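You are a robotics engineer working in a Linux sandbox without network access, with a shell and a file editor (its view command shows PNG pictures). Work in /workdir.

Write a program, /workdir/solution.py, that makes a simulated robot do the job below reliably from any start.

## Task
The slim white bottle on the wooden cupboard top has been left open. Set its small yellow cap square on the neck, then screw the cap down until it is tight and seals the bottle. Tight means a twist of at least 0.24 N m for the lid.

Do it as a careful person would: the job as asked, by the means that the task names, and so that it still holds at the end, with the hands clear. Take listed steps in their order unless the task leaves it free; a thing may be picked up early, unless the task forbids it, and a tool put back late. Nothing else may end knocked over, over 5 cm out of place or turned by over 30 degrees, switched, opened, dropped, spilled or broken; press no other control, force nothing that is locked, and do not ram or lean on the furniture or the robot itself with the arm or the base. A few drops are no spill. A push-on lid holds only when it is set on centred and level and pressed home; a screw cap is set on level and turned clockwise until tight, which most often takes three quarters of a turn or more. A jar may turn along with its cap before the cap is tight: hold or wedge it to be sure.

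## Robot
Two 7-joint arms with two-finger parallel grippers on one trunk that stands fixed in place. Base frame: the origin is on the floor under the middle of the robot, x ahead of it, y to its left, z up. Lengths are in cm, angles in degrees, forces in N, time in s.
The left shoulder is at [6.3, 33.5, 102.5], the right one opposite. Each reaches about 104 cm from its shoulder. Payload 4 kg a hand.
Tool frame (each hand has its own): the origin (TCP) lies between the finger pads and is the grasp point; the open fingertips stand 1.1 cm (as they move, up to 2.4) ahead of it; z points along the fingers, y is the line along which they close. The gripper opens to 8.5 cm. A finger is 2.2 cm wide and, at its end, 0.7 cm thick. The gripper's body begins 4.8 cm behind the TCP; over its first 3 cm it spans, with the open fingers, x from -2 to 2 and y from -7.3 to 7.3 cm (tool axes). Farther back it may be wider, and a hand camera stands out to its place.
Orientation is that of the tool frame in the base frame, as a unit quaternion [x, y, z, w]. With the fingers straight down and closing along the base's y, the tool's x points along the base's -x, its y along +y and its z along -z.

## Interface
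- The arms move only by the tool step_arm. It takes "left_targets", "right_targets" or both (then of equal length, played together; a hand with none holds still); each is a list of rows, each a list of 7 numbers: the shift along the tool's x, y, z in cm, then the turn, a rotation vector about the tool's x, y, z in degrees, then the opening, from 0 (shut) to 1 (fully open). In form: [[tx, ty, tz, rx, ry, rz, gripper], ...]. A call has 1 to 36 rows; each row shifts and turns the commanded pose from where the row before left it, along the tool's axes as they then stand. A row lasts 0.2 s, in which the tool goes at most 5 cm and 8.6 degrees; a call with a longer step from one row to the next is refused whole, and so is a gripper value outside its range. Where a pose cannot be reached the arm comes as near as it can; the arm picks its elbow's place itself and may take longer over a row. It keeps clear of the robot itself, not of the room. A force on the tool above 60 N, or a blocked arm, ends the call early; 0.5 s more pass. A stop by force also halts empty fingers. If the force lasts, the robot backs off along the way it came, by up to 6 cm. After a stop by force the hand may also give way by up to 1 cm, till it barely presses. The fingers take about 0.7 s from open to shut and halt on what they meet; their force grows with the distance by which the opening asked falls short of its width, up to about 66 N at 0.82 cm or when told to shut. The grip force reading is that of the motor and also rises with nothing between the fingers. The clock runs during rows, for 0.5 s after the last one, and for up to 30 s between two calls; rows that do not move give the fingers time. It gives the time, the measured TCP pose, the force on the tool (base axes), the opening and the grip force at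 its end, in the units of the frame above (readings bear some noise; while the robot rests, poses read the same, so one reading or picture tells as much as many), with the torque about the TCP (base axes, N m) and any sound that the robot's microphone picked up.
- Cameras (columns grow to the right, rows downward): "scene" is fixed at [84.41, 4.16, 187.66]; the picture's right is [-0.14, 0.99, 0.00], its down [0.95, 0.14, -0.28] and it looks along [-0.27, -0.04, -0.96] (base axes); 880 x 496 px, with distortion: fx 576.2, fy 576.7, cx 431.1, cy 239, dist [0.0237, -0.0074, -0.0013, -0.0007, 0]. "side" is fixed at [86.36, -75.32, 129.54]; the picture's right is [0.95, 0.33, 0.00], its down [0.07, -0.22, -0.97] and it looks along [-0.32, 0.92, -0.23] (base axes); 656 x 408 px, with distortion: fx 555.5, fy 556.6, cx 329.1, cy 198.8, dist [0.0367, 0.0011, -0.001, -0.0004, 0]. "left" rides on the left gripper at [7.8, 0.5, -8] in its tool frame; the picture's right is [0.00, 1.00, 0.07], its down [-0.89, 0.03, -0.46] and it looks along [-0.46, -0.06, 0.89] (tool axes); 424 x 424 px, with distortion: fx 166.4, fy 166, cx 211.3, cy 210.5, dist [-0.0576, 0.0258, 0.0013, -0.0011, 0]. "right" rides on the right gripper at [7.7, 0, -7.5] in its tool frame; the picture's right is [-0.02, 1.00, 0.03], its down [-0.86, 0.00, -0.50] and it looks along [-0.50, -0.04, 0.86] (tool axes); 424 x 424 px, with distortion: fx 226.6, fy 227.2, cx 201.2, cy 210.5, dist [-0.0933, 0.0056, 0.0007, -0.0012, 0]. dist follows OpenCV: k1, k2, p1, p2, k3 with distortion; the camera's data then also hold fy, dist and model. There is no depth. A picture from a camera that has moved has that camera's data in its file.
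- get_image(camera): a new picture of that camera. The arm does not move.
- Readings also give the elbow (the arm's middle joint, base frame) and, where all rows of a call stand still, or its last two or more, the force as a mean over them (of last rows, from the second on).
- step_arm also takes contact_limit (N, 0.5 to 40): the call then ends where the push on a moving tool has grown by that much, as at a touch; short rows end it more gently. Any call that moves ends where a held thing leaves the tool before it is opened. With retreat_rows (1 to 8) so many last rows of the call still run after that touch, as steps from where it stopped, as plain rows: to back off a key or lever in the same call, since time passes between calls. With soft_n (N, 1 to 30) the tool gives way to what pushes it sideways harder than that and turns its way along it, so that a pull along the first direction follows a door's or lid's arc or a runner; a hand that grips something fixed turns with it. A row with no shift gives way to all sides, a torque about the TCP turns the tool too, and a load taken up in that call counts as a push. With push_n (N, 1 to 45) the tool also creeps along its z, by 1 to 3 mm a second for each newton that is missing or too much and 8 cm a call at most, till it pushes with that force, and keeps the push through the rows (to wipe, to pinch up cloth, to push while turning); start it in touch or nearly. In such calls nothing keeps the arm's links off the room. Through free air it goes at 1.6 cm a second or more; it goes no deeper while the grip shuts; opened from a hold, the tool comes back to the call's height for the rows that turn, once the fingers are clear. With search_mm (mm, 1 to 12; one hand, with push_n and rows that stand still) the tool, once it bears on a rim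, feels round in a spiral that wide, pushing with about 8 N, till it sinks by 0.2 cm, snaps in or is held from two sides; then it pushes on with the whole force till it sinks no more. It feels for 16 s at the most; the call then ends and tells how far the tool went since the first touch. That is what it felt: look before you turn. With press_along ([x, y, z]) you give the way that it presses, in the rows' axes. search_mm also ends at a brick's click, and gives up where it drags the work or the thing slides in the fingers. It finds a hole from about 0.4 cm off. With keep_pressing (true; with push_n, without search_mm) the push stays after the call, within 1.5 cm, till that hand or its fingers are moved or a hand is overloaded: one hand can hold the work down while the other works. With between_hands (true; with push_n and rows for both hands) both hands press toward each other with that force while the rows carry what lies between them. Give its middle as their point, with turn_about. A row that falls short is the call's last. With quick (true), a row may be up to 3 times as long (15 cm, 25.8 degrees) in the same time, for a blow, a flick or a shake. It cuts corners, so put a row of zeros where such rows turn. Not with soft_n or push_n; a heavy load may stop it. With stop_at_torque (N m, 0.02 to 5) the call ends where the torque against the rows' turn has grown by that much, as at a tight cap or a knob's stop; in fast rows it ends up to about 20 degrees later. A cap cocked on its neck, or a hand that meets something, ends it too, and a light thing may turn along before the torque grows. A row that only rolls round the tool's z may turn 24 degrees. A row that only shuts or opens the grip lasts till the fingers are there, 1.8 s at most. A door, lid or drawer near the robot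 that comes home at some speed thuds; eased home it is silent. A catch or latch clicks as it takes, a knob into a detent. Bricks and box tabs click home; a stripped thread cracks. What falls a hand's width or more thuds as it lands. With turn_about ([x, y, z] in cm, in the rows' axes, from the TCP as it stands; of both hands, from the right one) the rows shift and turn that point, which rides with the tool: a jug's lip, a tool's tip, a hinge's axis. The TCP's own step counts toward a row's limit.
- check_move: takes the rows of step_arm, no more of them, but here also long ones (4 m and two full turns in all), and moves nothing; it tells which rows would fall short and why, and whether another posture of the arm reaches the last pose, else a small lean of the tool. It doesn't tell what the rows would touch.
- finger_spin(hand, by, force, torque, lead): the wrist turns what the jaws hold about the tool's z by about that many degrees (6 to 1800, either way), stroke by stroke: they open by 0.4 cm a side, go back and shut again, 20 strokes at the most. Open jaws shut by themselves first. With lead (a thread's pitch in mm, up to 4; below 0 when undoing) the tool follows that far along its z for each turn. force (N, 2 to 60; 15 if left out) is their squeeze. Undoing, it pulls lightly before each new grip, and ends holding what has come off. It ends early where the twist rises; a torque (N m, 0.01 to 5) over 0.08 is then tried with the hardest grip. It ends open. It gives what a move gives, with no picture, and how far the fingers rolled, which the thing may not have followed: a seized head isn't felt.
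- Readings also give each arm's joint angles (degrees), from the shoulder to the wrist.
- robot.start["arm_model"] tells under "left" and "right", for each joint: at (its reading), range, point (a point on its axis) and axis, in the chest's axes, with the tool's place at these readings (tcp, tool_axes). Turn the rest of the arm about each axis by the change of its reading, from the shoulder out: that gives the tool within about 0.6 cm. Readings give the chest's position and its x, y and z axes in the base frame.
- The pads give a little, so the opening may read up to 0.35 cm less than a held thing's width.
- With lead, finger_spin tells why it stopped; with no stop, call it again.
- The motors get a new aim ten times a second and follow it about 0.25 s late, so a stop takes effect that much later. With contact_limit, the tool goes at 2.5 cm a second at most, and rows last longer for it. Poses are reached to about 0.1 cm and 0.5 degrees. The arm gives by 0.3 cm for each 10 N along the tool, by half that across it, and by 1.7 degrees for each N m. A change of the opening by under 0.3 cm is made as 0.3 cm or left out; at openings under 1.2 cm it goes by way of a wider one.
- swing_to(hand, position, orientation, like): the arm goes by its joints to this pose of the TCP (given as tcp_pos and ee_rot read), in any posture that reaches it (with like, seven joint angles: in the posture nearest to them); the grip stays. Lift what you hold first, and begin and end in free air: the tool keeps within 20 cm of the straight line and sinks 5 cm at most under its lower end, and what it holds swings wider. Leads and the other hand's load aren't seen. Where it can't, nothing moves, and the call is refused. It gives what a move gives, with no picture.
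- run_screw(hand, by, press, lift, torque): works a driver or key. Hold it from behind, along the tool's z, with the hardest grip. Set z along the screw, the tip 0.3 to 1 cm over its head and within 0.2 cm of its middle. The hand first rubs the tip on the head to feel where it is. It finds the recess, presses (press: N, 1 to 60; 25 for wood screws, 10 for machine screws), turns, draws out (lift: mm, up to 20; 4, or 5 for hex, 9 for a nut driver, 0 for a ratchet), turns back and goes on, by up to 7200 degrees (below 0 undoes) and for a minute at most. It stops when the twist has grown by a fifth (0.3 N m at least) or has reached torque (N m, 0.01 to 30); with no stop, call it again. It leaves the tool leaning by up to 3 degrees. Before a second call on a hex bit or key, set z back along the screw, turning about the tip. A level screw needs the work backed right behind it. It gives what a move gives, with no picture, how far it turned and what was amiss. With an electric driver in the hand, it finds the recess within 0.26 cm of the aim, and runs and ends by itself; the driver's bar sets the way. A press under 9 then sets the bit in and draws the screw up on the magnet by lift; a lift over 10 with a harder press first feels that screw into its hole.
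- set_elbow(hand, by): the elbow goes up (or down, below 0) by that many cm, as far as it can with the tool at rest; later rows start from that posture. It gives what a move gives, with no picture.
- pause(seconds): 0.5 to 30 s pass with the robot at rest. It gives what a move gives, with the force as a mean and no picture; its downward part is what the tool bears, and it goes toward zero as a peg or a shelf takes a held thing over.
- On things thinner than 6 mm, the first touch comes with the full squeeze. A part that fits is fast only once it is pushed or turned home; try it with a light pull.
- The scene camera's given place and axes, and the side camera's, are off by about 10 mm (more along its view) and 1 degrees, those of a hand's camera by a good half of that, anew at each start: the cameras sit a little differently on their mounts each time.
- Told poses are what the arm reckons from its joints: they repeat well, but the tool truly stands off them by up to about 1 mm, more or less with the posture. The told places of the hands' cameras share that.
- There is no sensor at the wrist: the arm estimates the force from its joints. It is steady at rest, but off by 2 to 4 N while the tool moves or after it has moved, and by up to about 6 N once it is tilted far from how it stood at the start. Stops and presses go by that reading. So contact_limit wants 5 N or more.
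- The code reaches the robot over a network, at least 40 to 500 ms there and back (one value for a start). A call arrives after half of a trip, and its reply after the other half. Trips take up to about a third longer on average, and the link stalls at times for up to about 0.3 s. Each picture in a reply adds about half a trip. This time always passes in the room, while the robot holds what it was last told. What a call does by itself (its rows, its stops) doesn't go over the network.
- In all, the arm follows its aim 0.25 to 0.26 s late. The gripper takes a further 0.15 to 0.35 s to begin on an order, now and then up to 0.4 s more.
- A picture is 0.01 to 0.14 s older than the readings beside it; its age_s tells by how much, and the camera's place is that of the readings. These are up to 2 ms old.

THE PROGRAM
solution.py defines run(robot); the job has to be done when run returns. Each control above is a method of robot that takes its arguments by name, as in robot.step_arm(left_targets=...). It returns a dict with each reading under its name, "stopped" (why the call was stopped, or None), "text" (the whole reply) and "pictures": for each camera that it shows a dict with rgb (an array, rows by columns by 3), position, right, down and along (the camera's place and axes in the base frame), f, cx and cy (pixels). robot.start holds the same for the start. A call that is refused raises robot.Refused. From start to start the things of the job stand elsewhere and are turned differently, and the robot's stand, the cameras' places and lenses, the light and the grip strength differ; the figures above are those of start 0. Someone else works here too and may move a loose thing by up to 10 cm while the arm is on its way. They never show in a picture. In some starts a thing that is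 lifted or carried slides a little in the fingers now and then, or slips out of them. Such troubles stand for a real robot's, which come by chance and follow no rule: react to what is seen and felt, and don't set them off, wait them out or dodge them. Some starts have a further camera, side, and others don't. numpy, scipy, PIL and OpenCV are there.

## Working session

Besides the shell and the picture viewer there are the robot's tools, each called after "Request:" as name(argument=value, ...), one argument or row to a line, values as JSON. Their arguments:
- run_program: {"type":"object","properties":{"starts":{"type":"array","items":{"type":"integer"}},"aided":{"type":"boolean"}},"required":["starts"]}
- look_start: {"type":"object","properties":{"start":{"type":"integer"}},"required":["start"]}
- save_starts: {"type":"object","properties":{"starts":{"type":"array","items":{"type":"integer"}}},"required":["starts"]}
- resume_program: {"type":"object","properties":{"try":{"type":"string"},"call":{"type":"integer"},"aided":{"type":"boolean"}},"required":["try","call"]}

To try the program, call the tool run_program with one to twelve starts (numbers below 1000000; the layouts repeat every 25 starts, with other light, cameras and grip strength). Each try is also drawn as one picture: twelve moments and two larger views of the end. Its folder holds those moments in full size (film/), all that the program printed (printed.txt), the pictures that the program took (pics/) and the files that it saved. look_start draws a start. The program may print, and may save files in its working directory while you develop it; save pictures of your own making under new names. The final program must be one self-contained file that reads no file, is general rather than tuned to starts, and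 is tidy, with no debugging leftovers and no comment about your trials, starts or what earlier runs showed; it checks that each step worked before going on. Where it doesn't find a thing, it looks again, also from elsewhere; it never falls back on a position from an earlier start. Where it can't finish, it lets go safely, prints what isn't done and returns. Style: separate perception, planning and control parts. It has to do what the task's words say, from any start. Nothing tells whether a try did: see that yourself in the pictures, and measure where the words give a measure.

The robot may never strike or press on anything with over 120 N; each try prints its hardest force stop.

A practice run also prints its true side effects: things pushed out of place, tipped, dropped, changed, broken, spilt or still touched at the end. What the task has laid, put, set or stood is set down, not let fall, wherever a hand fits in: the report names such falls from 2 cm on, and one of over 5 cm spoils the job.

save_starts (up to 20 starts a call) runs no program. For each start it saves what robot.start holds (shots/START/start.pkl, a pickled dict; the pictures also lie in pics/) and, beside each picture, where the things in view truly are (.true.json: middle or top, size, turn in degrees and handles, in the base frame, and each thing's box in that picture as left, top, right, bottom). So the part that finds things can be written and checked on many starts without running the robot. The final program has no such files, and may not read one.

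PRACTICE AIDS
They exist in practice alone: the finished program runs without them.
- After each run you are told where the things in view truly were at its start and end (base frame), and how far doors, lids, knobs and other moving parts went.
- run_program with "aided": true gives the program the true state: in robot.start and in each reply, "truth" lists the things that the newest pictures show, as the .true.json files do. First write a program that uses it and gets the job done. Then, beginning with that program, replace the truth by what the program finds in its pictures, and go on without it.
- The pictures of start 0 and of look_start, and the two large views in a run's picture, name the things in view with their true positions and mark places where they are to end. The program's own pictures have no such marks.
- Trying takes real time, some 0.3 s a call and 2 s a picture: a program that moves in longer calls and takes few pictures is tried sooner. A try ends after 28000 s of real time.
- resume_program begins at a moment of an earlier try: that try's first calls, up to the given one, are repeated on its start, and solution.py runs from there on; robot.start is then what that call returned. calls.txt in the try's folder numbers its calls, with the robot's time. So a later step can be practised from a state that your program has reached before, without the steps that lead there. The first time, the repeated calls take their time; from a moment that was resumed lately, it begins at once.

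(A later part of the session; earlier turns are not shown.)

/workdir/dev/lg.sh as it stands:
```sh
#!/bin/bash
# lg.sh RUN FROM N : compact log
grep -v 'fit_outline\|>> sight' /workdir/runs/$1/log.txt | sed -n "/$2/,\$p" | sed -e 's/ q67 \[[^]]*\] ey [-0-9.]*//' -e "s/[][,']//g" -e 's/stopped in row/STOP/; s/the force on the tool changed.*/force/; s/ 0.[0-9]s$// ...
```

```bash
cd /workdir && cat src/3_control.py | head -520
```

```text
# ------------------------------------------------------------------------------------------------
# Control
# ------------------------------------------------------------------------------------------------

MAX_ROWS = 36
TOUCH_FORCE, GUARD_FORCE, SEAT_PUSH, SCREW_PUSH = 6.0, 14.0, 8.0, 6.0
BOTTLE_SQUEEZE, FIRM_SQUEEZE = 24.0, 42.0
MOST_TILT, PIN_PUSHES = 7.0, (10.0, 14.0, 18.0, 22.0, 22.0)
PINCH_BITE, SCREW_BITE = 0.55, 0.75
SEAL_TWIST, ENOUGH_TWIST, WANTED_TWIST = 0.15, 0.32, 0.43
GIVE_PER_TWIST = 1.7
LEAST_TURN, MOST_TURN = 120.0, 1100.0


def motions_between(start, goal, step):
    """The rows that lead straight from one pose to another, by about step cm each."""
    shift = goal.position - start.position
    turn = start.turn_to(goal).round(4)
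    only_rolls = not np.any(shift) and not np.any(turn[:2])
    count = int(max(np.linalg.norm(shift) / step, np.linalg.norm(turn) / (20 if only_rolls else 7))) + 1
    return [[*(shift / count) @ start.axes @ rotation(turn * row / count), *(turn / count)] for row in range(count)]


class Hand:
    """One arm, its gripper and its camera. Both hands share the newest readings."""

    def __init__(self, robot, readings, side):
        self.robot, self.readings, self.side = robot, readings, side
        self.opening = min(self.reading("grip_width"), FULL_OPENING)
        self.mount_turn, self.mount_shift = np.eye(3), np.zeros(3)

    def reading(self, name):
        return self.readings[f"{self.side}_{name}"]

    @property
    def pose(self):
        return Pose(np.array(self.reading("tcp_pos"), float),
                    Rotation.from_quat(self.reading("ee_rot")).as_matrix())

    @property
    def downward(self):
        return (-UP @ self.pose.axes).tolist()

    @property
    def wrist_angle(self):
        return self.reading("joint angles")[6]

    @property
    def out_of_posture(self):
        return np.abs(np.subtract(self.reading("joint angles"), POSTURES[self.side])).max() > 50

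    @property
    def holds(self):
        return self.reading("gripper_force") > 6 and self.reading("grip_width") > self.opening + 0.12

    def call(self, name, **arguments):
        """Run a control; returns why it was stopped, or None."""
        try:
            reply = getattr(self.robot, name)(**arguments)
        except self.robot.Refused as refusal:
            raise Setback(f"{name} was refused: {refusal}") from refusal
        self.readings.update(reply)
        if "left the tool" in (reply["stopped"] or ""):
            raise Slip("a held thing left the fingers")
        return reply["stopped"]

    def play(self, motions, **options):
        rows = [[*map(float, motion), self.opening / FULL_OPENING] for motion in motions]
        for first in range(0, len(rows), MAX_ROWS):
            stopped = self.call("step_arm", **{f"{self.side}_targets": rows[first:first + MAX_ROWS]}, **options)
            if stopped:
                return stopped
        return None

    def follow(self, poses, step, **options):
        """Go through some poses in one call; returns why it was stopped, or None."""
        legs = [motions_between(start, goal, step) for start, goal in zip([self.pose, *poses], poses)]
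        return self.play(np.vstack([*legs, np.zeros(6)]), **options)

    def move(self, goal, step=3.0, guarded=False, within=0.4, via=()):
        """Go to a pose and make sure of getting there. A guarded move is slow and ends at a touch."""
        options = {"contact_limit": GUARD_FORCE} if guarded else {}
        for poses in ([*via, goal], [goal], [goal]):
            stopped = self.follow(poses, step, **options)
            if stopped:
                raise (Setback if guarded else Failure)(stopped)
            miss = np.linalg.norm(self.pose.position - goal.position)
            if miss < within:
                break
        if miss > 0.6 or np.linalg.norm(self.pose.turn_to(goal)) > 3:
            raise Setback(f"the {self.side} hand fell short of its goal")

    def feel_down(self, goal, step=0.1):
        """Creep toward a pose; tells whether something was touched on the way."""
        return self.follow([goal], step, contact_limit=TOUCH_FORCE) is not None

    def swing_to_ready(self):
        """Take up the ready pose and posture. If there is no way from here, the next try starts elsewhere."""
        goal = READY[self.side]
        try:
            stopped = self.call("swing_to", hand=self.side, position=goal.position.tolist(), like=POSTURES[self.side],
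                                orientation=Rotation.from_matrix(goal.axes).as_quat().tolist())
        except Setback:
            self.move(self.pose.shifted(UP).rolled(15))
            raise
        if stopped:
            raise Failure(stopped)
        if self.out_of_posture:
            raise Setback(f"the {self.side} arm is not in its ready posture")

    def roll(self, angle, step, **options):
        """Turn about the fingers' line; returns how far it went, and why it stopped or None."""
        start, count = self.pose, int(np.ceil(abs(angle) / step))
        stopped = self.play([[0, 0, 0, 0, 0, angle / count]] * count, **options)
        return start.turn_to(self.pose)[2], stopped

    def set_opening(self, opening):
        self.opening = float(opening)
        self.play(np.zeros((2, 6)))

    def tool_view(self):
        """A new picture, with its camera as told in the tool frame."""
        picture = self.robot.get_image(camera=self.side)["pictures"][self.side]
        axes = np.array([picture[name] for name in ("right", "down", "along")]).T
        return View(picture, self.pose.local(np.array(picture["position"])), self.pose.axes.T @ axes)

    def placed(self, view, pose):
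        """A view from the tool frame put into the base frame, its mounting error taken out."""
        view = View(view.picture, pose.place_of(view.position + self.mount_shift),
                    pose.axes @ self.mount_turn @ view.axes)
        view.cover(map(pose.place_of, gripper_parts(self.reading("grip_width"))))
        return view

    def look(self):
        view = self.tool_view()
        return self.placed(view, self.pose)


def persist(step, tries):
    """Run a step until it works."""
    while True:
        try:
            return step()
        except Setback as setback:
            tries -= setback.weight
            if tries <= 0:
                raise Failure(str(setback)) from setback
            print(f"Trying again: {setback}")


class Job:
    """The steps of the job, and what is known so far."""

    def __init__(self, robot):
        readings = dict(robot.start)
        self.left, self.right = Hand(robot, readings, "left"), Hand(robot, readings, "right")
        self.top = None
        self.bottle = None      # the middle of its foot
        self.home = None        # where it stood, and the heading from which it was taken
        self.loose_cap = None   # the cap while it rests on the top
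        self.empty_spots = []   # where the cap was just looked for in vain
        self.held_cap = None    # the cap, in the tool frame, while the right hand carries it
        self.seated_cap = None  # the cap while it is on the neck
        self.mouth = None
        self.slack_strain = 0.0
        self.turned = 0.0
        self.tight = False

    def run(self):
        self.get_ready()
        persist(self.take_bottle, 5)
        self.home = (self.bottle, heading_of(self.left.pose.axes[:, 2]))
        persist(self.close_bottle, 12)
        persist(self.clear_right_hand, 2)
        persist(self.return_bottle, 4)
        self.withdraw()
        self.check_result()

    @property
    def bottle_parts(self):
        return OPEN_BOTTLE if self.seated_cap is None else CAPPED_BOTTLE

    def left_undone(self):
        if self.seated_cap is None:
            return "the cap is not on the bottle"
        return "the closed bottle is not known to stand in its place" if self.tight else "the cap is not tight"

    # Looking round

    def get_ready(self):
        """Swing to the ready poses; correct each camera by how it sees its fingers before and after."""
        for hand in (self.right, self.left):
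            before = hand.tool_view()
            persist(hand.swing_to_ready, 6)
            hand.mount_turn, hand.mount_shift = find_mount_error([before, hand.tool_view()],
                                                                 hand.reading("grip_width"))

    def seek_bottle(self):
        """Find the bottle, and what else stands about, from as many lookouts as it takes."""
        views = [self.left.look()]
        for lookout in LOOKOUTS:
            self.right.move(lookout)
            views.append(self.right.look())
            foot = find_bottle(views, self.bottle_parts) if len(views) > 2 else None
            if foot is not None:
                self.right.move(LOOKOUTS[1])
                self.bottle, self.top = foot, find_worktop(views[0], views[1:], foot)
                return
        raise Setback("the bottle was not found")

    def scan_for_cap(self, least):
        """Go from lookout to lookout until the cap shows clearly; tells whether anything is yellow enough."""
        sightings = []
        for lookout in LOOKOUTS:
            self.right.move(lookout)
            view = self.right.look()
            view.cover([self.left.pose.place_of(HAND_LEDGE)])
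            sightings.append(spot_cap(view, cap_spots(self.top, self.empty_spots)))
            if sightings[-1][1] > CLEAR_YELLOW:
                break
        spot, likeness = max(sightings, key=lambda sighting: sighting[1])
        axis = UP if self.loose_cap is None else self.loose_cap.axis
        self.loose_cap = Cap(spot, axis) if likeness > least else None
        return likeness > least

    def seek_cap(self):
        """Find the cap on the top, if need be with the left hand out of the way."""
        if self.scan_for_cap(CLEAR_YELLOW):
            return
        self.withdraw()
        self.empty_spots = self.empty_spots[1:]
        found = self.scan_for_cap(FAINT_YELLOW)
        persist(self.take_bottle, 3)
        if not found:
            raise (Setback if self.empty_spots else Failure)("the cap is nowhere to be seen on the top")

    def examine_cap(self):
        """See how the cap lies, from three sides."""
        above = raised(self.plan_pinch(), self.top.height + CARRY_HEIGHT)
        self.reach(above)
        views, angle = [self.right.look()], 90 if self.right.wrist_angle > 10 else -90
        for _ in range(2):
            self.right.roll(angle, 18)
            views.append(self.right.look())
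        self.right.roll(-2 * angle, 18)
        cap = find_cap_lie(views, self.top, self.loose_cap.middle)
        if cap is None:
            self.empty_spots.append(self.loose_cap.middle)
            raise Setback("the cap is not where it was")
        self.loose_cap, self.empty_spots = cap, []

    def examine_end(self, expected):
        """See which end of a cap on its side is the closed one, unless it lies as it was put down."""
        cap = self.loose_cap
        evidence = expected @ cap.axis
        if abs(evidence) < 0.9:
            self.reach(plan_end_look(cap, self.top, self.left.pose))
            view = self.right.look()
            evidence = closedness(view, self.sight_cap(view))
        cap.axis = cap.axis if evidence > 0 else -cap.axis

    def sight_cap(self, view):
        cap = find_cap(view, self.top.height, self.loose_cap)
        if cap is None:
            raise Setback("the cap is not where it was")
        return cap

    def sight_bottle(self):
        foot = fit_bottle([self.left.look()], self.bottle_parts, self.bottle, [1.8, 1.8, 1.0])
        if foot is None:
            raise Setback("the bottle is not where it was")
        self.bottle, self.top.height = foot, foot[2]

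    def sight_held_bottle(self):
        hold = self.left.pose
        return measure_bottle_slide(self.left.look(), self.bottle_parts, hold.position - HOLD_HEIGHT * UP,
                                    hold.position, hold.axes[:, 1])

    def sight_neck(self, guess):
        """The cap at or over the neck, as the two hands' cameras see it; also returns their views."""
        views = [self.left.look(), self.right.look()]
        self.check_grip()
        return measure_cap(views, guess, self.right.pose.axes[:, 1]), views

    def check_result(self):
        views = [self.left.look(), self.right.look()]
        if not any(shows_cap_on(view, self.bottle) for view in views):
            raise Failure("the capped bottle is not seen where it was put")
        print("Done: the bottle stands closed in its place.")

    # Holding and moving the bottle

    def take_bottle(self):
        """Close in on the bottle with a new look at each stage, and grip it."""
        self.seek_bottle()
        heading = plan_hold_heading(self.bottle, self.top)
        try:
            for stage in BOTTLE_APPROACH:
                self.left.move(hold_pose(self.bottle, heading, *stage), guarded=stage != BOTTLE_APPROACH[0])
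                self.sight_bottle()
            self.grip_bottle(heading)
        except Setback:
            self.withdraw()
            raise

    def squeeze_bottle(self, force):
        """Shut the fingers little by little, so that the bottle is pressed no harder than need be."""
        hand = self.left
        while hand.opening > 2 * BOTTLE_RADIUS - 1.5 and not (hand.holds and hand.reading("gripper_force") > force):
            hand.set_opening(min(hand.opening, 2 * BOTTLE_RADIUS - 0.34) - 0.31)

    def grip_bottle(self, heading):
        self.left.move(hold_pose(self.bottle, heading), guarded=True, within=0.12)
        self.squeeze_bottle(BOTTLE_SQUEEZE)
        if not self.left.holds:
            raise Setback("the bottle is not between the fingers")

    def release_bottle(self):
        """Open the fingers, and see that the bottle stands by itself."""
        self.left.set_opening(FULL_OPENING)
        self.bottle = at_height(self.left.pose.position, self.bottle[2])
        self.sight_bottle()

    def regrip_bottle(self):
        """Let the bottle settle upright on the top, and grip it anew."""
        try:
            self.release_bottle()
            self.grip_bottle(heading_of(self.left.pose.axes[:, 2]))
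        except Setback:
            self.withdraw()
            persist(self.take_bottle, 3)

    def carry_bottle(self, route, heading=None):
        """Carry the bottle along a route. Wherever it slides in the fingers, set it down and grip it anew."""
        holds = carrying_holds(route, heading)
        for _ in range(10):
            try:
                holds = self.advance_bottle(holds)
            finally:
                self.stand_bottle()
            if level_distance(self.left.pose.position, route[-1]) < 1:
                return
            self.regrip_bottle()
        raise Setback("the bottle keeps sliding in the fingers")

    def advance_bottle(self, holds):
        """Lift the bottle and go from hold to hold until it is seen to slide; returns the holds to go on with."""
        self.left.move(self.left.pose.shifted(BOTTLE_LIFT * UP), 0.4)
        self.left.move(holds[0], guarded=True)
        for index, hold in enumerate(holds[1:], 1):
            tilt, sag = self.sight_held_bottle()
            if abs(tilt) > MOST_TILT or sag > BOTTLE_LIFT - 0.5:
                return holds[index:]
            self.left.move(hold, guarded=True)
        return holds[-1:]

    def stand_bottle(self):
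        """Set the bottle down. While it leans, keep its foot pressed on the top and draw the grip over it."""
        hand = self.left
        hand.feel_down(Pose(at_height(hand.pose.position, self.bottle[2] + HOLD_HEIGHT - 0.15), hand.pose.axes), 0.15)
        for push in PIN_PUSHES:
            tilt, sag = self.sight_held_bottle()
            if abs(tilt) < MOST_TILT or not hand.holds:
                return
            hand.follow([righted_hold(hand.pose, tilt, sag)], 0.25, push_n=push, press_along=hand.downward)

    def make_room(self):
        """Stand the bottle where the right hand needs it next."""
        goal = at_height(plan_stand(self.bottle, self.top, self.loose_cap), self.bottle[2])
        if level_distance(goal, self.bottle) < 0.5:
            return
        route = plan_route(self.bottle, goal, self.top, self.loose_cap)
        wait = plan_wait(self.right.pose, self.held_cap, self.top, route)
        if self.held_cap is None:
            self.right.move(wait)
        else:
            self.carry_cap(wait)
        try:
            self.carry_bottle(route)
        finally:
            self.regrip_bottle()

    def return_bottle(self):
        goal, heading = self.home
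        if level_distance(goal, self.bottle) > 1:
            try:
                self.carry_bottle(plan_route(self.bottle, at_height(goal, self.bottle[2]), self.top), heading)
                self.release_bottle()
            except Setback:
                self.regrip_bottle()
                raise

    # Fetching the cap

    def close_bottle(self):
        self.clear_right_hand()
        self.mouth = self.bottle + BOTTLE_HEIGHT * UP
        if shows_cap_on(self.left.look(), self.bottle):
            self.seated_cap = self.seated_cap or Cap(self.mouth + SEATED_RISE * UP, UP)
        else:
            self.seated_cap = None
            self.fetch_cap()
            self.make_room()
            self.seat_cap()
        self.screw_cap()

    def fetch_cap(self):
        """Take the cap with its open end down; if it lies otherwise, turn it over first."""
        for _ in range(8):
            self.seek_cap()
            self.make_room()
            expected = self.loose_cap.axis
            self.examine_cap()
            self.make_room()
            if lies_on_side(self.loose_cap.axis):
                self.examine_end(expected)
            cap, axes = self.loose_cap, self.plan_pinch().axes
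            put_axes = axes if cap.upright else plan_put_axes(cap, axes)[1]
            self.take_cap(axes, put_axes)
            if cap.upright:
                return
            self.put_cap_down(put_axes)
        raise Failure("the cap could not be turned open end down")

    def plan_pinch(self):
        _, pose = best_pinch(cap_pinches(self.loose_cap, self.top), self.left.pose)
        if pose is None:
            raise Setback("the left hand is in the way of the cap")
        return pose

    def reach(self, goal):
        """Bring the right hand to a pose, passing high enough to clear what is on the way."""
        hand = self.right
        hand.move(goal, via=way_over(hand.pose, goal, self.top.height + TRANSIT_HEIGHT, hand.wrist_angle))

    def carry_cap(self, goal):
        hand = self.right
        self.check_grip()
        hand.move(goal, via=plan_carry(hand.pose, goal, hand.wrist_angle, self.top, self.left.pose))

    def check_grip(self):
        if self.held_cap is not None and not self.right.holds:
            raise Slip("the cap is no longer in the fingers")

    def take_cap(self, axes, put_axes):
        """Come down on the cap with a new look at each stage, feel for the top, and pinch the cap."""
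        hand, top, cap = self.right, self.top, self.loose_cap
        eyes, sights = [], []

        def pinch():
            return turning_pinch(cap, top.height, axes, put_axes)

        def look():
            view = hand.look()
            eyes.append(view.position)
            sights.append(self.sight_cap(view).middle - view.position)
            cap.middle = meeting_point_at(top.height + rest_height(cap.axis), eyes, sights)

        self.reach(raised(pinch(), top.height + 12))
        look()
        hand.move(raised(pinch(), top.height + 6.5))
        look()
        hand.move(pinch().shifted(0.6 * UP), guarded=True)
        touched = hand.feel_down(pinch().shifted(-2.4 * UP))
        felt = lowest_fingertip(hand.pose, hand.reading("grip_width"))
        if not touched or abs(felt - top.height) > 1.2:
            raise Setback("the fingers did not come down on the top")
        cap.middle[2] += felt - top.height
        top.height = felt
        hand.move(pinch(), 0.5)
        look()
        hand.move(pinch(), 0.5, within=0.1)
        self.pinch_cap(CAP_HEIGHT if abs(cap.axis @ axes[:, 1]) > 0.7 else 2 * CAP_RADIUS, PINCH_BITE)
        self.held_cap, self.loose_cap = hand.pose.cap_in_hand(cap), None

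    def pinch_cap(self, width, bite):
        self.right.set_opening(width - bite)
        if not self.right.holds or abs(self.right.reading("grip_width") - width) > 0.45:
            raise Setback("the cap is not between the fingers")

    def put_cap_down(self, axes):
        hand = self.right
        goal = plan_put(self.held_cap, axes, self.top, [self.left.pose])
        self.carry_cap(goal.shifted(1.4 * UP))
        hand.feel_down(goal.shifted(-0.6 * UP), 0.2)
        self.held_cap, self.loose_cap = None, hand.pose.cap_in_room(self.held_cap)
        self.loose_cap.axis = settled(self.loose_cap.axis)
        hand.set_opening(hand.reading("grip_width") + 0.6)
        self.clear_right_hand()

    # Seating the cap and screwing it down

    def seat_cap(self):
        """Bring the cap level over the mouth, as both cameras see them, and lower it on the neck."""
        hand = self.right
        self.mouth = self.bottle + BOTTLE_HEIGHT * UP
        axes = headed(hand.pose.axes, seating_heading(self.left.pose))

        def over_mouth(gap):
            return Pose(self.mouth + (gap + CAP_HEIGHT / 2) * UP - axes @ self.held_cap.middle, axes)

        def rests_on_rim():
            return hand.pose.position[2] > over_mouth(0.2).position[2]

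        self.carry_cap(over_mouth(HOVER_GAP))
        for _ in range(4):
            cap, views = self.sight_neck(hand.pose.cap_in_room(self.held_cap))
            self.held_cap = hand.pose.cap_in_hand(cap)
            self.mouth = measure_mouth(views, self.mouth)
            tilt = turn_between(cap.axis, UP)
            axes = rotation(tilt) @ hand.pose.axes
            if np.linalg.norm(tilt) < 5 and level_distance(cap.middle, self.mouth) < 0.5:
                break
            hand.move(over_mouth(HOVER_GAP), 1.0)
        else:
            raise Setback("the cap does not come level over the mouth")
        hand.move(over_mouth(1.0), 1.0, within=0.15)
        hand.feel_down(over_mouth(-0.9), 0.16)
        for search in ({}, {"search_mm": 5}):
            if hand.holds and rests_on_rim():
```

```bash
cd /workdir && sed -n 520,700p src/3_control.py; dev/lg.sh 051_start211 '>> carry_bottle' 32; ls runs/051_start211 runs/051_start211/pics | head -60
```

```text
            if hand.holds and rests_on_rim():
                hand.play(np.zeros((4, 6)), push_n=SEAT_PUSH, press_along=hand.downward, **search)
        if not hand.holds or rests_on_rim():
            raise Setback("the cap did not go over the neck")
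        self.held_cap, self.seated_cap, self.turned = None, hand.pose.cap_in_room(self.held_cap), 0.0
        hand.set_opening(RELEASE_OPENING)

    def grip_seated_cap(self):
        """Close the upright hand on the cap, centred on it and with the wrist wound back."""
        hand = self.right

        def grip():
            middle = self.seated_cap.middle
            return pinch_pose(middle, middle[2] - CAP_HEIGHT / 2 + 0.1, tool_axes(seating_heading(self.left.pose), 0))

        hand.set_opening(RELEASE_OPENING)
        if level_distance(hand.pose.position, self.mouth) > 3:
            self.reach(grip().shifted(2.5 * UP))
        hand.move(grip().shifted(0.1 * UP), 0.5, via=way_over(hand.pose, grip(), 0, hand.wrist_angle)[:-1])
        self.seated_cap, _ = self.sight_neck(self.seated_cap)
        hand.move(grip(), 0.5, within=0.06)
        self.slack_strain = self.strain()
        self.pinch_cap(2 * CAP_RADIUS, SCREW_BITE)

    def strain(self):
        """The mean of three rough measures of a twist on the bottle: each arm's torque, and the left one's give."""
        give = heading_of(self.left.pose.axes[:, 2]) / GIVE_PER_TWIST
        return (self.right.reading("ft_torque")[2] - self.left.reading("ft_torque")[2] - give) / 3

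    def twist(self):
        """The clockwise twist that the cap passes on to the bottle."""
        return self.strain() - self.slack_strain

    def screw_cap(self):
        hand = self.right
        self.grip_seated_cap()
        if not sits_square(self.seated_cap, self.mouth):
            self.take_cap_off("the cap sits askew on the neck")
        while self.turned < MOST_TURN:
            if hand.wrist_angle < -135 or not hand.holds:
                self.grip_seated_cap()
            angle, stopped = hand.roll(30, 2.5, push_n=SCREW_PUSH, stop_at_torque=0.5)
            self.turned += angle
            if not stopped and self.twist() < SEAL_TWIST:
                continue
            if self.turned < LEAST_TURN and self.twist() > ENOUGH_TWIST:
                self.take_cap_off("the cap binds before it is down")
            if self.turned >= LEAST_TURN and self.tighten():
                return
        self.take_cap_off("the cap turns without getting tight")

    def tighten(self):
        """Ease off, then turn in small steps with the hardest grip; tells whether the cap is tight."""
        hand, twists = self.right, [0.0]
        hand.set_opening(RELEASE_OPENING)
        self.slack_strain = self.strain()
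        hand.set_opening(0)
        while max(twists) < WANTED_TWIST and len(twists) <= 24 and hand.wrist_angle > -168:
            if len(twists) == 12:
                self.squeeze_bottle(FIRM_SQUEEZE)
            self.turned += hand.roll(2 * GIVE_PER_TWIST * (WANTED_TWIST + 0.15 - twists[-1]), 3)[0]
            twists.append(self.twist())
        hand.set_opening(RELEASE_OPENING)
        twist = max(twists) - max(self.twist(), 0)
        self.tight = twist >= ENOUGH_TWIST
        if self.tight:
            print(f"The cap is tight: {twist:.2f} N m after {self.turned:.0f} degrees.")
        return self.tight

    def take_cap_off(self, reason):
        """Undo a cap that did not go on properly and lift it off, so that it can be set on anew."""
        hand = self.right
        hand.roll(-min(self.turned + 15, 165 - hand.wrist_angle), 4)
        self.held_cap, self.seated_cap = hand.pose.cap_in_hand(self.seated_cap), None
        hand.move(raised(hand.pose, hand.pose.position[2] + 2), 0.2, guarded=True)
        raise Setback(reason)

    # Letting go

    def clear_right_hand(self):
        """Put down what the right hand carries, and bring it back to its ready pose."""
        hand = self.right
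        if self.held_cap is not None and hand.holds:
            axis = hand.pose.cap_in_room(self.held_cap).axis
            self.put_cap_down(rotation(turn_between(axis, settled(axis))) @ hand.pose.axes)
            return
        self.held_cap = None
        hand.set_opening(CAP_OPENING)
        self.reach(READY["right"])
        if hand.out_of_posture:
            hand.swing_to_ready()

    def withdraw(self):
        """Let go of the bottle and back the left hand away from it."""
        hand = self.left
        hand.set_opening(FULL_OPENING)
        height = hand.pose.position[2] - self.top.height - HOLD_HEIGHT
        start, backward = hand.pose, -level_direction(heading_of(hand.pose.axes[:, 2]))
        for back, rise in BOTTLE_APPROACH[-2::-1]:
            if rise > height - 2:
                hand.move(start.shifted((back if height < 2 else 0) * backward + max(rise - height, 0) * UP), 1.0)
        hand.move(READY["left"])

    def let_go(self):
        """Leave things as tidy as can be, with both hands empty."""
        steps = [self.clear_right_hand, self.return_bottle] if self.home and self.left.holds else []
        for step in [*steps, self.withdraw] if self.top else []:
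            try:
                step()
            except (Failure, Setback) as trouble:
                print(f"Could not tidy up: {trouble}")


def run(robot):
    job = Job(robot)
    try:
        job.run()
    except (Failure, Setback) as trouble:
        print(f"Not done: {job.left_undone()} ({trouble}).")
        job.let_go()

>> carry_bottle
>> advance_bottle
 #29 L 55.5 87.38 -18.61 99.82 F 2.7 3.4 -1.0 w 4.52 25.3
 #30 L 60.0 79.29 -15.42 99.84 F 4.1 1.9 0.3 w 4.52 25.8
 #31 shot 13 left (mic 79.4 -15.6 98.8 20.0 0) (lid 70.7 -20.7 91.8 74.0 0)
  = measure_bottle_slide (-1.50 0.13) 1.3s
  = sight_held_bottle (-1.50 0.13) 1.3s
 #32 L 66.6 71.17 -12.2 99.69 F 2.5 1.8 0.0 w 4.52 25.0
 #33 shot 14 left (mic 71.3 -12.3 98.6 16.0 0) (lid 70.7 -20.7 91.8 74.0 0)
  = measure_bottle_slide (0.69 0.15) 1.3s
  = sight_held_bottle (0.69 0.15) 1.3s
 #34 L 73.0 63.0 -8.97 99.81 F 3.8 1.9 0.8 w 4.48 23.7
  = advance_bottle (Pose(63.   -9.   99.79 hd -54 lean 85)) 2.7s
 #35 L 75.8 62.92 -8.93 98.6 F 3.6 2.1 5.6 w 4.48 23.7
 #36 L 77.8 62.92 -8.93 98.6 F 3.8 2.2 2.5 w 5.44 0.1
 #37 L 79.7 63.0 -8.95 99.63 F 3.0 1.1 1.6 w 5.44 0.0
 #38 L 81.4 63.0 -8.95 99.62 F 3.0 1.2 1.6 w 4.6 4.8
 #39 L 86.1 65.55 -12.42 95.63 F 3.2 2.4 2.3 w 4.56 1.2
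 #40 L 87.8 65.55 -12.41 95.6 F 2.9 2.4 1.0 w 4.36 18.8
 #41 L 89.1 65.54 -12.41 96.66 F 3.7 2.0 -1.8 w 4.36 18.3
>> stand_bottle
 #42 L 92.5 65.56 -12.47 98.34 F 3.1 3.5 -2.6 w 4.36 19.2
 #43 shot 15 left (mic 64.5 -11.0 100.2 21.0 0) (lid 70.7 -20.7 91.8 74.0 0)
  = measure_bottle_slide (0.00 0.00) 1.2s
  = sight_held_bottle (0.00 0.00) 1.2s
>> regrip_bottle
>> release_bottle
 #44 L 96.2 65.57 -12.47 98.37 F 3.1 3.4 -1.7 w 8.52 0.1
 #45 shot 16 left (mic 70.0 -17.5 93.3 48.0 90) (lid 68.6 -28.8 91.8 72.0 0)
  = fit_bottle None
  ! sight_bottle Setback(the bottle is not where it was)
runs/051_start211:
calls.txt
film
film.png
log.txt
pics
printed.txt
shots.pkl
solution.py
tq.pkl

runs/051_start211/pics:
000_left.json
000_left.png
000_right.json
000_right.png
000_scene.json
000_scene.png
000_side.json
000_side.png
001_right.json
001_right.png
003_right.json
003_right.png
004_left.json
004_left.png
008_left.json
008_left.png
009_left.json
009_left.png
011_right.json
011_right.png
014_right.json
014_right.png
018_left.json
018_left.png
020_left.json
020_left.png
023_left.json
023_left.png
025_left.json
025_left.png
032_left.json
032_left.png
034_right.json
034_right.png
039_left.json
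039_left.png
043_left.json
043_left.png
057_left.json
057_left.png
059_left.json
059_left.png
067_left.json
067_left.png
069_right.json
069_right.png
072_right.json
072_right.png
```

```bash
cd /workdir && cat build.sh && awk 'length>120{print FILENAME": "FNR}' src/*.py; python3 -m pyflakes solution.py 2>/dev/null | head; ./build.sh dev && wc -l solution.py && cat src/0_head.py
```

```text
#!/bin/bash
cd /workdir; cat src/[0-9]_*.py > dev/sol.py; cp dev/sol.py solution.py
[ "$1" = dev ] && cat dev/tap.py >> solution.py
python3 -m py_compile solution.py
1693 solution.py
"""Set the yellow cap on the open white bottle and screw it tight.

The left hand takes the bottle from the side, stands it where the right hand can work on it from
above, and holds it. The right hand fetches the cap, seats it on the neck and turns it until both
arms feel the twist. Then the bottle goes back to its place.

Lengths are in cm, angles in degrees, forces in N, twists in N m; places are in the base frame.
"""
import itertools
from dataclasses import dataclass

import cv2
import numpy as np
from scipy import ndimage
from scipy.optimize import least_squares
from scipy.spatial import cKDTree
from scipy.spatial.transform import Rotation

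CAP_RADIUS, CAP_HEIGHT = 1.4, 1.8
BOTTLE_RADIUS, BOTTLE_HEIGHT, NECK_RADIUS = 2.4, 12.5, 1.05
FULL_OPENING = 8.5
UP = np.array([0.0, 0.0, 1.0])


class Setback(Exception):
    """A step did not work out; it may be tried again."""
    weight = 1.0


class Slip(Setback):
    """A held thing left the fingers. That is no reason to doubt the step, so it counts for little."""
    weight = 0.2


class Failure(Exception):
    """The job cannot be finished."""


# ------------------------------------------------------------------------------------------------
# Geometry
# ------------------------------------------------------------------------------------------------

def rotation(vector):
    return Rotation.from_rotvec(vector, degrees=True).as_matrix()


def turn_between(start, goal):
    """The shortest rotation vector that takes one direction into the other."""
    return Rotation.align_vectors([goal], [start])[0].as_rotvec(degrees=True)


def tool_axes(heading, lean, roll=0.0):
    """Tool axes with the fingers leaning from straight down toward a compass heading.

    With roll 0 the hand's camera is on the underside, with roll 180 on top.
    """
    return Rotation.from_euler("ZYZ", [heading, 180 - lean, roll], degrees=True).as_matrix()


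def heading_of(vector):
    return np.degrees(np.arctan2(vector[1], vector[0]))


def headed(axes, heading):
    """Leaning tool axes, swivelled to another compass heading."""
    return rotation((heading - heading_of(axes[:, 2])) * UP) @ axes


def roll_between(start, goal):
    """The part of the turn from some tool axes to others that is about the fingers' line."""
    return heading_of(rotation(turn_between(goal[:, 2], start[:, 2])) @ goal[:, 0] @ start)


def wrapped(angle):
    return (angle + 180) % 360 - 180


def level_direction(heading):
    return np.array([np.cos(np.radians(heading)), np.sin(np.radians(heading)), 0.0])


def level_distance(a, b):
    return np.linalg.norm((a - b)[..., :2], axis=-1)


def at_height(point, height):
    return np.array([point[0], point[1], height])


def unit(vectors):
    return vectors / (np.linalg.norm(vectors, axis=-1, keepdims=True) + 1e-9)


def lattice(*axes):
    return np.stack(np.meshgrid(*axes, indexing="ij"), -1).reshape(-1, len(axes)).astype(float)


def fingertip_reach(opening):
    """How far the fingertips stand ahead of the TCP: they advance as the linkage closes."""
    return np.sqrt(5.715 ** 2 - (opening / 2 - 0.56) ** 2) - 3.264


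def revolve(profile):
    """Corners of a round body about z, from (radius, height) pairs."""
    angles = np.linspace(0, 2 * np.pi, 36, endpoint=False)
    return np.array([[r * np.cos(a), r * np.sin(a), h] for r, h in profile for a in angles])


def meeting_point(origins, directions):
    """The point nearest to some rays, and its distance from the farthest of them."""
    across = [np.eye(3) - np.outer(d, d) / (d @ d) for d in directions]
    point = np.linalg.lstsq(sum(across), sum(a @ o for a, o in zip(across, origins)), rcond=None)[0]
    return point, max(np.linalg.norm(a @ (point - o)) for a, o in zip(across, origins))


def meeting_point_at(height, origins, directions):
    """The point at some height that is nearest to some rays; a short ray counts the most."""
    across = [(np.eye(3) - np.outer(d, d) / (d @ d)) / (d @ d) for d in directions]
    pull = sum(a @ (o - height * UP) for a, o in zip(across, origins))
    return np.append(np.linalg.solve(sum(across)[:2, :2], pull[:2]), height)
```

```bash
cd /workdir && cat src/2_planning.py
```

```text
# ------------------------------------------------------------------------------------------------
# Planning
# ------------------------------------------------------------------------------------------------

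SHOULDERS = {"left": np.array([6.0, 33.3, 102.5]), "right": np.array([6.0, -33.3, 102.5])}
WRIST_TO_TCP = 31.0
CAMERA_PLACE = np.array([7.7, 0.0, -7.7])
WRIST_RANGE = (27.0, 71.8)
HOLD_HEIGHT, HOLD_LEAN = 7.5, 85.0
BOTTLE_LIFT, CARRY_STRIDE = 1.3, 10.0
BOTTLE_APPROACH = ((8.0, 12.0), (7.0, 5.0), (4.0, 0.5), (0.0, 0.0))
CAP_OPENING, RELEASE_OPENING = 5.2, 4.4
HOVER_GAP, SEATED_RISE = 2.8, 0.6
LOW_HEIGHT, CARRY_HEIGHT, TRANSIT_HEIGHT = 5.5, 18.0, 24.0
PINCH_LEANS = (20, 27, 34, 41)
LEAST_SWING, MOST_SKEW = 3.0, 13.0
PUT_HEADING = 5.0
STAND_SLACK = 0.8


@dataclass
class Pose:
    position: np.ndarray
    axes: np.ndarray

    def shifted(self, shift):
        return Pose(self.position + shift, self.axes)

    def backed_to(self, height):
        """The pose drawn back along the fingers until the TCP is at that height."""
        return self.shifted(self.axes[:, 2] * (height - self.position[2]) / self.axes[2, 2])

    def rolled(self, angle):
        return Pose(self.position, self.axes @ rotation([0, 0, angle]))

    def turn_to(self, goal):
        """The rotation vector, in this pose's axes, that leads to another's."""
        return Rotation.from_matrix(self.axes.T @ goal.axes).as_rotvec(degrees=True)

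    def toward(self, goal, share):
        return Pose(self.position + share * (goal.position - self.position),
                    self.axes @ rotation(share * self.turn_to(goal)))

    def place_of(self, local):
        return self.position + local @ self.axes.T

    def local(self, place):
        return (place - self.position) @ self.axes

    def cap_in_hand(self, cap):
        return Cap(self.local(cap.middle), cap.axis @ self.axes)

    def cap_in_room(self, held):
        return Cap(self.place_of(held.middle), self.axes @ held.axis)


# Where each hand waits, and its arm's posture there: the left elbow points away from the wall.
READY = {"left": Pose(np.array([64.0, 14.0, 117.0]), tool_axes(-35, 75, 180)),
         "right": Pose(np.array([50.0, -12.0, 128.0]), tool_axes(5, 24))}
POSTURES = {"left": [43, 14, 49, 116, 64, -47, -56], "right": [10, 14, -35, 54, 22, 94, 148]}
LOOKOUTS = [READY["right"],
            Pose(np.array([55.0, -32.0, 126.0]), tool_axes(22, 26, 36)),
            Pose(np.array([42.0, 0.0, 127.0]), tool_axes(0, 15)),
            Pose(np.array([60.0, -8.0, 122.0]), tool_axes(5, 26)),
            Pose(np.array([44.0, -26.0, 124.0]), tool_axes(45, 15, 45))]

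# Where a fallen cap can lodge on the left hand, in its tool frame.
HAND_LEDGE = lattice([0.5, 4.5], [-6.5, 6.5], [-10, -1])


def hand_boxes(opening):
    """Lower and upper corners of the boxes that enclose a hand, in its tool frame."""
    half = opening / 2
    boxes = np.array([(-1.1, 1.1, half + 0.8, -2, fingertip_reach(opening)),  # pads
                      (-2, 2, half + 2.5, -4.5, -1),                          # finger links
                      (-2, 2, max(6.4, half + 3.1), -9, -4.5),                # knuckles
                      (-4.3, 4.3, 4.3, -36, -9),                              # wrist
                      (4, 10.3, 2, -12, -8),                                  # camera
                      (4, 9.4, 4.6, -16.5, -13),                              # sensor head
                      (-5.6, -3, 2, -12.5, -8)])                              # connector
    return boxes[:, [0, 2, 3]] * [1, -1, 1], boxes[:, [1, 2, 4]]


def hand_balls(pose, opening):
    """A hand as an obstacle: rows of x, y, z and radius."""
    points = [lattice(*(np.linspace(a + 1, b - 1, int((b - a) / 2.5) + 1) for a, b in zip(low, high)))
              for low, high in zip(*hand_boxes(opening))]
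    return np.pad(pose.place_of(np.vstack(points)), ((0, 0), (0, 1)), constant_values=1.2)


def holder_balls(hold):
    """The left hand and the bottle in it."""
    sizes = [(h, BOTTLE_RADIUS) for h in (1, 3, 5, 7, 9)] + [(11, 1.6), (12.2, 1.3)]
    bottle = [[*(hold.position + (h - HOLD_HEIGHT) * UP), radius] for h, radius in sizes]
    return np.vstack([bottle, hand_balls(hold, 2 * BOTTLE_RADIUS)])


def clutter_balls(top):
    """Clutter of unknown height, taken to be as tall as a mug."""
    return np.array([[*(spot + h * UP), 0.8] for spot in top.clutter for h in (2, 5.5, 9)]).reshape(-1, 4)


def obstacle_balls(top, holds):
    return np.vstack([clutter_balls(top), *map(holder_balls, holds)])


def clearance(pose, opening, balls):
    """The least distance between a hand and some obstacles."""
    balls = balls[level_distance(balls[:, :3], pose.position) < 30]
    low, high = hand_boxes(opening)
    local = pose.local(balls[:, :3])[:, None]
    gaps = np.linalg.norm(local - np.clip(local, low, high), axis=2) - balls[:, 3:]
    return gaps.min(initial=10.0)


def wrist_of(pose):
    return pose.position - WRIST_TO_TCP * pose.axes[:, 2]


def overreach(side, pose):
    """By how much a pose is too near or too far for that arm."""
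    stretch = np.linalg.norm(wrist_of(pose) - SHOULDERS[side])
    return max(WRIST_RANGE[0] - stretch, stretch - WRIST_RANGE[1], 0)


def shortfall(value, wanted):
    return np.maximum(wanted - value, 0)


def easy_hold_heading(foot):
    """The left hand points along its arm when far out, and more across it when near."""
    reach = foot - SHOULDERS["left"]
    return heading_of(reach) - np.interp(np.hypot(*reach[:2]), [65, 90], [20, 8])


def hold_pose(foot, heading=None, back=0.0, rise=0.0):
    """The left hand round the bottle, or so far back from it and above."""
    heading = easy_hold_heading(foot) if heading is None else heading
    return Pose(foot + (HOLD_HEIGHT + rise) * UP - back * level_direction(heading),
                tool_axes(heading, HOLD_LEAN, 180))


def righted_hold(hold, tilt, sag):
    """The hold, drawn over the foot of a bottle that leans in it and pitched along as far as the top allows."""
    heading, lean = heading_of(hold.axes[:, 2]), np.degrees(np.arccos(-hold.axes[2, 2]))
    return Pose(hold.position + (HOLD_HEIGHT + sag) * np.radians(tilt) * level_direction(heading),
                tool_axes(heading, np.clip(lean - tilt, 65, 92), 180))


def carrying_holds(route, heading):
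    """Holds just above the top along a route, a short way apart; the last one has the heading given."""
    spots = [spot for start, goal in zip(route, route[1:])
             for spot in np.linspace(start, goal, int(level_distance(start, goal) / CARRY_STRIDE) + 2)[1:]]
    return [hold_pose(spot, heading if spot is spots[-1] else None, rise=BOTTLE_LIFT) for spot in spots]


def plan_hold_heading(foot, top):
    """The heading from which to take the bottle. The wrist stays inside the shoulder's line."""
    clutter, easy = clutter_balls(top), easy_hold_heading(foot)

    def cost(heading):
        poses = [hold_pose(foot, heading, *stage) for stage in BOTTLE_APPROACH]
        return abs(heading - easy) + max(100 * overreach("left", pose)
                                         + 30 * shortfall(SHOULDERS["left"][1] + 5, wrist_of(pose)[1])
                                         + 15 * shortfall(clearance(pose, FULL_OPENING, clutter), 2)
                                         for pose in poses)

    heading = min(easy + np.arange(-30, 31, 3), key=cost)
    if overreach("left", hold_pose(foot, heading)) > 1.5:
        raise Failure("the bottle is out of the left hand's reach")
    return heading


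def lowest_fingertip(pose, opening):
    return pose.place_of(lattice([-1.1, 1.1], [-opening / 2, opening / 2], [fingertip_reach(opening)]))[:, 2].min()


def pinch_pose(middle, floor, axes):
    """The right hand round the cap, aimed at its top, the shut fingertips just above floor."""
    pose = Pose(middle + CAP_HEIGHT / 2 * UP, axes)
    return pose.backed_to(pose.position[2] + floor + 0.25 - lowest_fingertip(pose, 2 * CAP_RADIUS))


def lifted(pose, rise):
    """The right hand drawn up from a pose. To stay in reach it backs a little or, if upright, leans outward."""
    if pose.axes[2, 2] > -0.99:
        return pose.shifted(rise * (UP - 0.364 * level_direction(heading_of(pose.axes[:, 2]))))
    hinge = level_direction(heading_of(pose.position - SHOULDERS["right"]) - 90)
    return Pose(pose.position + rise * UP, rotation(np.clip(2.5 * (rise - 4), 0, 20) * hinge) @ pose.axes)


def raised(pose, height):
    """The right hand lifted to a height and, where that is out of reach, drawn toward its shoulder."""
    rise = max(height - pose.position[2], 0)
    pose = lifted(pose, rise)
    inward = level_direction(heading_of(SHOULDERS["right"] - wrist_of(pose)))
    return pose.shifted(min(1.3 * overreach("right", pose), 0.6 * rise) * inward)


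def way_over(start, goal, height, wrist_angle):
    """Poses that lead up to a height, round the way that the wrist has room for, and over a goal."""
    first, last = raised(start, height), raised(goal, height)
    angle = wrist_angle - (wrapped(wrist_angle - roll_between(first.axes, last.axes) - 15) + 15)
    return [first, first.rolled(angle / 2), first.rolled(angle), last] if abs(angle) > 60 else [first, last]


def way_clearance(way, opening, balls):
    return min(clearance(start.toward(goal, share), opening, balls)
               for start, goal in zip(way, way[1:]) for share in np.linspace(0, 1, 10))


def plan_carry(start, goal, wrist_angle, top, hold):
    """The lowest free way on which to carry the cap."""
    obstacles = obstacle_balls(top, [hold])
    for height in top.height + np.array([LOW_HEIGHT, CARRY_HEIGHT, TRANSIT_HEIGHT]):
        way = way_over(start, goal, max(height, goal.position[2]), wrist_angle)
        if way_clearance(way, 2 * CAP_RADIUS, obstacles) > 2:
            break
    return way


def seating_heading(hold):
    """The right hand's heading at which both cameras see the cap, from well apart."""
    return heading_of(hold.axes[:, 2]) + 48


def sits_square(cap, mouth):
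    """Whether the cap is level and has sunk over the neck."""
    return cap.axis[2] > np.cos(np.radians(9)) and cap.middle[2] - mouth[2] < CAP_HEIGHT / 2 + 0.3


def settled(axis):
    """The axis of a cap once it has been let go on the top."""
    return unit(axis * ([1, 1, 0] if lies_on_side(axis) else UP))


def turns_left(axis):
    """How many times a cap that is put down like this has to be taken and turned to be upright.

    Rolling a half-leaning hand over turns the cap by a quarter, which stands it upright if its
    closed end faced the hand. Any other cap on its side has to be swivelled first.
    """
    if axis[2] > 0.98:
        return 0
    if abs(axis[2]) > 0.2:
        return np.inf
    return 1 if axis @ level_direction(PUT_HEADING) < -0.9 else 2


def plan_put_axes(cap, axes):
    """Given the tool's axes as it takes a cap: the turns then left, and the axes to put it down with."""
    choices = [tool_axes(PUT_HEADING, lean) for lean in (*PINCH_LEANS, 0)]
    choices += [tool_axes(PUT_HEADING, lean, 180) for lean in (0, 90 - PINCH_LEANS[-1])]
    return min(((turns_left(put @ (cap.axis @ axes)), put) for put in choices), key=lambda choice: choice[0])


def cap_grips(cap):
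    """Tool axes that bring the pads flat, or nearly flat, against the cap, as (cost, axes).

    For its wrist's sake the hand is always swung clockwise from the line of its arm.
    """
    outward = heading_of(cap.middle - SHOULDERS["right"])
    swings, grips = (15, 30, 45, 60, 80), []
    if lies_on_side(cap.axis):
        excess = outward - heading_of(cap.axis) - LEAST_SWING
        swings = [LEAST_SWING + max((excess + MOST_SKEW) % 90 - MOST_SKEW, 0)]
        grips = [(0, tool_axes(outward - LEAST_SWING - excess % 180, 0))]
    return grips + [(0.05 * swing + 0.3 * (lean - PINCH_LEANS[0]), tool_axes(outward - swing, lean))
                    for swing, lean in itertools.product(swings, PINCH_LEANS)]


def cap_pinches(cap, top):
    """The ways to take the cap from the top, as (cost, pose), the cheapest first."""
    clutter, pinches = clutter_balls(top), []
    for cost, axes in cap_grips(cap):
        pose = pinch_pose(cap.middle, top.height, axes)
        if overreach("right", pose) == 0:
            cost += 30 * (overreach("right", lifted(pose, top.height + TRANSIT_HEIGHT - pose.position[2])) > 0)
            cost += 10 * shortfall(clearance(pose, CAP_OPENING, clutter), 2)
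            cost += 0 if cap.upright else 12 * plan_put_axes(cap, axes)[0]
            pinches += [(cost, pose)] if cost < np.inf else []
    if not pinches:
        raise Failure("the cap is out of the right hand's reach")
    return sorted(pinches, key=lambda pinch: pinch[0])


def best_pinch(pinches, hold):
    """The best (cost, pose) while the left hand holds the bottle; the pose is None if there is no room."""
    obstacles, best = holder_balls(hold), (np.inf, None)
    for cost, pose in pinches:
        if cost >= best[0]:
            break
        gap = min(clearance(raised(pose, pose.position[2] + rise), CAP_OPENING, obstacles) for rise in (0, 5, 15))
        if gap > 1:
            best = min(best, (cost + 25 * shortfall(gap, 3), pose), key=lambda pinch: pinch[0])
    return best


def plan_end_look(cap, top, hold):
    """A pose from which the right hand's camera looks at an end of a cap that lies on its side."""
    obstacles, straight = obstacle_balls(top, [hold]), tool_axes(heading_of(cap.middle - SHOULDERS["right"]), 0)

    def cost(pose):
        sight = unit(pose.place_of(CAMERA_PLACE) - cap.middle)
        strains_wrist = -75 < roll_between(straight, pose.axes) < LEAST_SWING
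        return (abs(abs(sight @ cap.axis) - 0.7) + overreach("right", pose) + strains_wrist
                + shortfall(clearance(pose, CAP_OPENING, obstacles), 2))

    poses = [raised(pinch, top.height + height).rolled(angle) for _, pinch in cap_pinches(cap, top)
             for height in (8, 12, CARRY_HEIGHT) for angle in (0, 90, 180, 270)]
    return min((pose.shifted(2 * pose.axes[:, 0] * [1, 1, 0]) for pose in poses), key=cost)


def turning_pinch(cap, floor, axes, put_axes):
    """A pinch that keeps the fingertips off the top both where the cap is taken and where it is put."""
    put_middle = at_height(cap.middle, floor + rest_height(put_axes @ (cap.axis @ axes)))
    middle = max(pinch_pose(cap.middle, floor, axes).local(cap.middle),
                 pinch_pose(put_middle, floor, put_axes).local(put_middle), key=lambda middle: middle[2])
    return Pose(cap.middle - axes @ middle, axes)


def upright_overreach(point):
    return overreach("right", Pose(point, tool_axes(0, 0)))


def suits_screwing(foot, slack=0.0):
    return upright_overreach(foot + (BOTTLE_HEIGHT + 3) * UP) <= slack


def clutter_distance(points, top):
    if len(top.clutter) == 0:
        return np.full(points.shape[:-1], np.inf)
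    return cKDTree(top.clutter[:, :2]).query(points[..., :2])[0]


def free_spots(top):
    spots = lattice(np.arange(50, 82), np.arange(-30, 26), [top.height])
    return spots[(top.depth_of(spots) > 4) & (top.inset_of(spots) > -2)]


def crampedness(spots, top):
    """A cost for being near the top's edges or the things on it."""
    return (0.3 * shortfall(top.depth_of(spots), 12) ** 2 + shortfall(top.inset_of(spots), 6) ** 2
            + 5 * shortfall(clutter_distance(spots, top), 10))


def plan_put(held, axes, top, holds):
    """The pose that puts the held cap down on a free spot, in reach of the upright hand."""
    spots, obstacles = free_spots(top), obstacle_balls(top, holds)
    costs = crampedness(spots, top) + [10 * upright_overreach(spot + [3, 0, 3]) for spot in spots]
    best_cost, best_pose = np.inf, None
    for index in np.argsort(costs):
        if costs[index] >= best_cost:
            break
        pose = Pose(spots[index] + rest_height(axes @ held.axis) * UP - axes @ held.middle, axes)
        cost = costs[index] + 15 * shortfall(clearance(pose, CAP_OPENING, obstacles), 5)
        if cost < best_cost:
            best_cost, best_pose = cost, pose
    return best_pose


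def plan_wait(pose, held, top, route):
    """Where the right hand waits while the bottle goes along a route: with the cap low down, if there is room."""
    if held is not None:
        holds = [hold_pose(spot) for leg in zip(route, route[1:]) for spot in np.linspace(*leg, 8)]
        low = raised(plan_put(held, headed(pose.axes, PUT_HEADING), top, holds), top.height + LOW_HEIGHT)
        if clearance(low, 2 * CAP_RADIUS, obstacle_balls(top, holds)) > 2.5:
            return low
    return raised(pose, top.height + TRANSIT_HEIGHT + 2)


def plan_stand(foot, top, cap=None):
    """Where to stand the bottle: in reach for screwing and, if the cap is given, out of its way.

    Where no spot does both, one that frees the cap is chosen. For a cap that has to be turned
    over, the bottle stands well to the left.
    """
    spots = np.vstack([foot, free_spots(top)])
    costs = 0.5 * level_distance(spots, foot) + crampedness(spots, top)
    if cap is None or cap.upright:
        suited = np.array([suits_screwing(foot, STAND_SLACK), *map(suits_screwing, spots[1:])])
        costs += (1000 if cap is None else 35) * ~suited
    if cap is not None:
        costs += 4 * shortfall(spots[:, 1], max(cap.middle[1] - 3, -np.inf if cap.upright else 13))
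    costs[0] -= 3
    clutter, pinches = clutter_balls(top), None if cap is None else cap_pinches(cap, top)
    best_cost, best_spot = np.inf, None
    for index in np.argsort(costs):
        cost, spot = costs[index], spots[index]
        if cost >= best_cost:
            break
        hold = hold_pose(spot)
        cost += 100 * overreach("left", hold) + 15 * shortfall(clearance(hold, FULL_OPENING, clutter), 2)
        if cap is not None:
            cost += best_pinch(pinches, hold)[0] - pinches[0][0]
        if cost < best_cost:
            best_cost, best_spot = cost, spot
    if best_spot is None:
        raise Failure("the cap lies where the hands would be in each other's way")
    return best_spot


def plan_route(start, goal, top, cap=None):
    """Places to carry the bottle through, low over the top, round the cap and the clutter."""
    bends = np.vstack([(start + goal) / 2, lattice(np.arange(50, 95, 2), np.arange(-32, 24, 2), [start[2]])])
    shares = np.linspace(0, 1, 20)[:, None, None]
    paths = np.concatenate([start + shares * (bends - start), bends + shares * (goal - bends)])
    costs = (level_distance(bends, start) + level_distance(bends, goal)
             + 10 * shortfall(clutter_distance(paths, top), 9).max(axis=0)
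             + 10 * shortfall(np.minimum(top.depth_of(bends), top.inset_of(bends)), 5)
             + 10 * shortfall(97, level_distance(bends, SHOULDERS["left"])))
    if cap is not None:
        costs += 30 * shortfall(level_distance(paths, cap.middle), 6).max(axis=0)
    costs[0] -= 0.1
    best = np.argmin(costs)
    return [start, bends[best], goal] if best else [start, goal]
```

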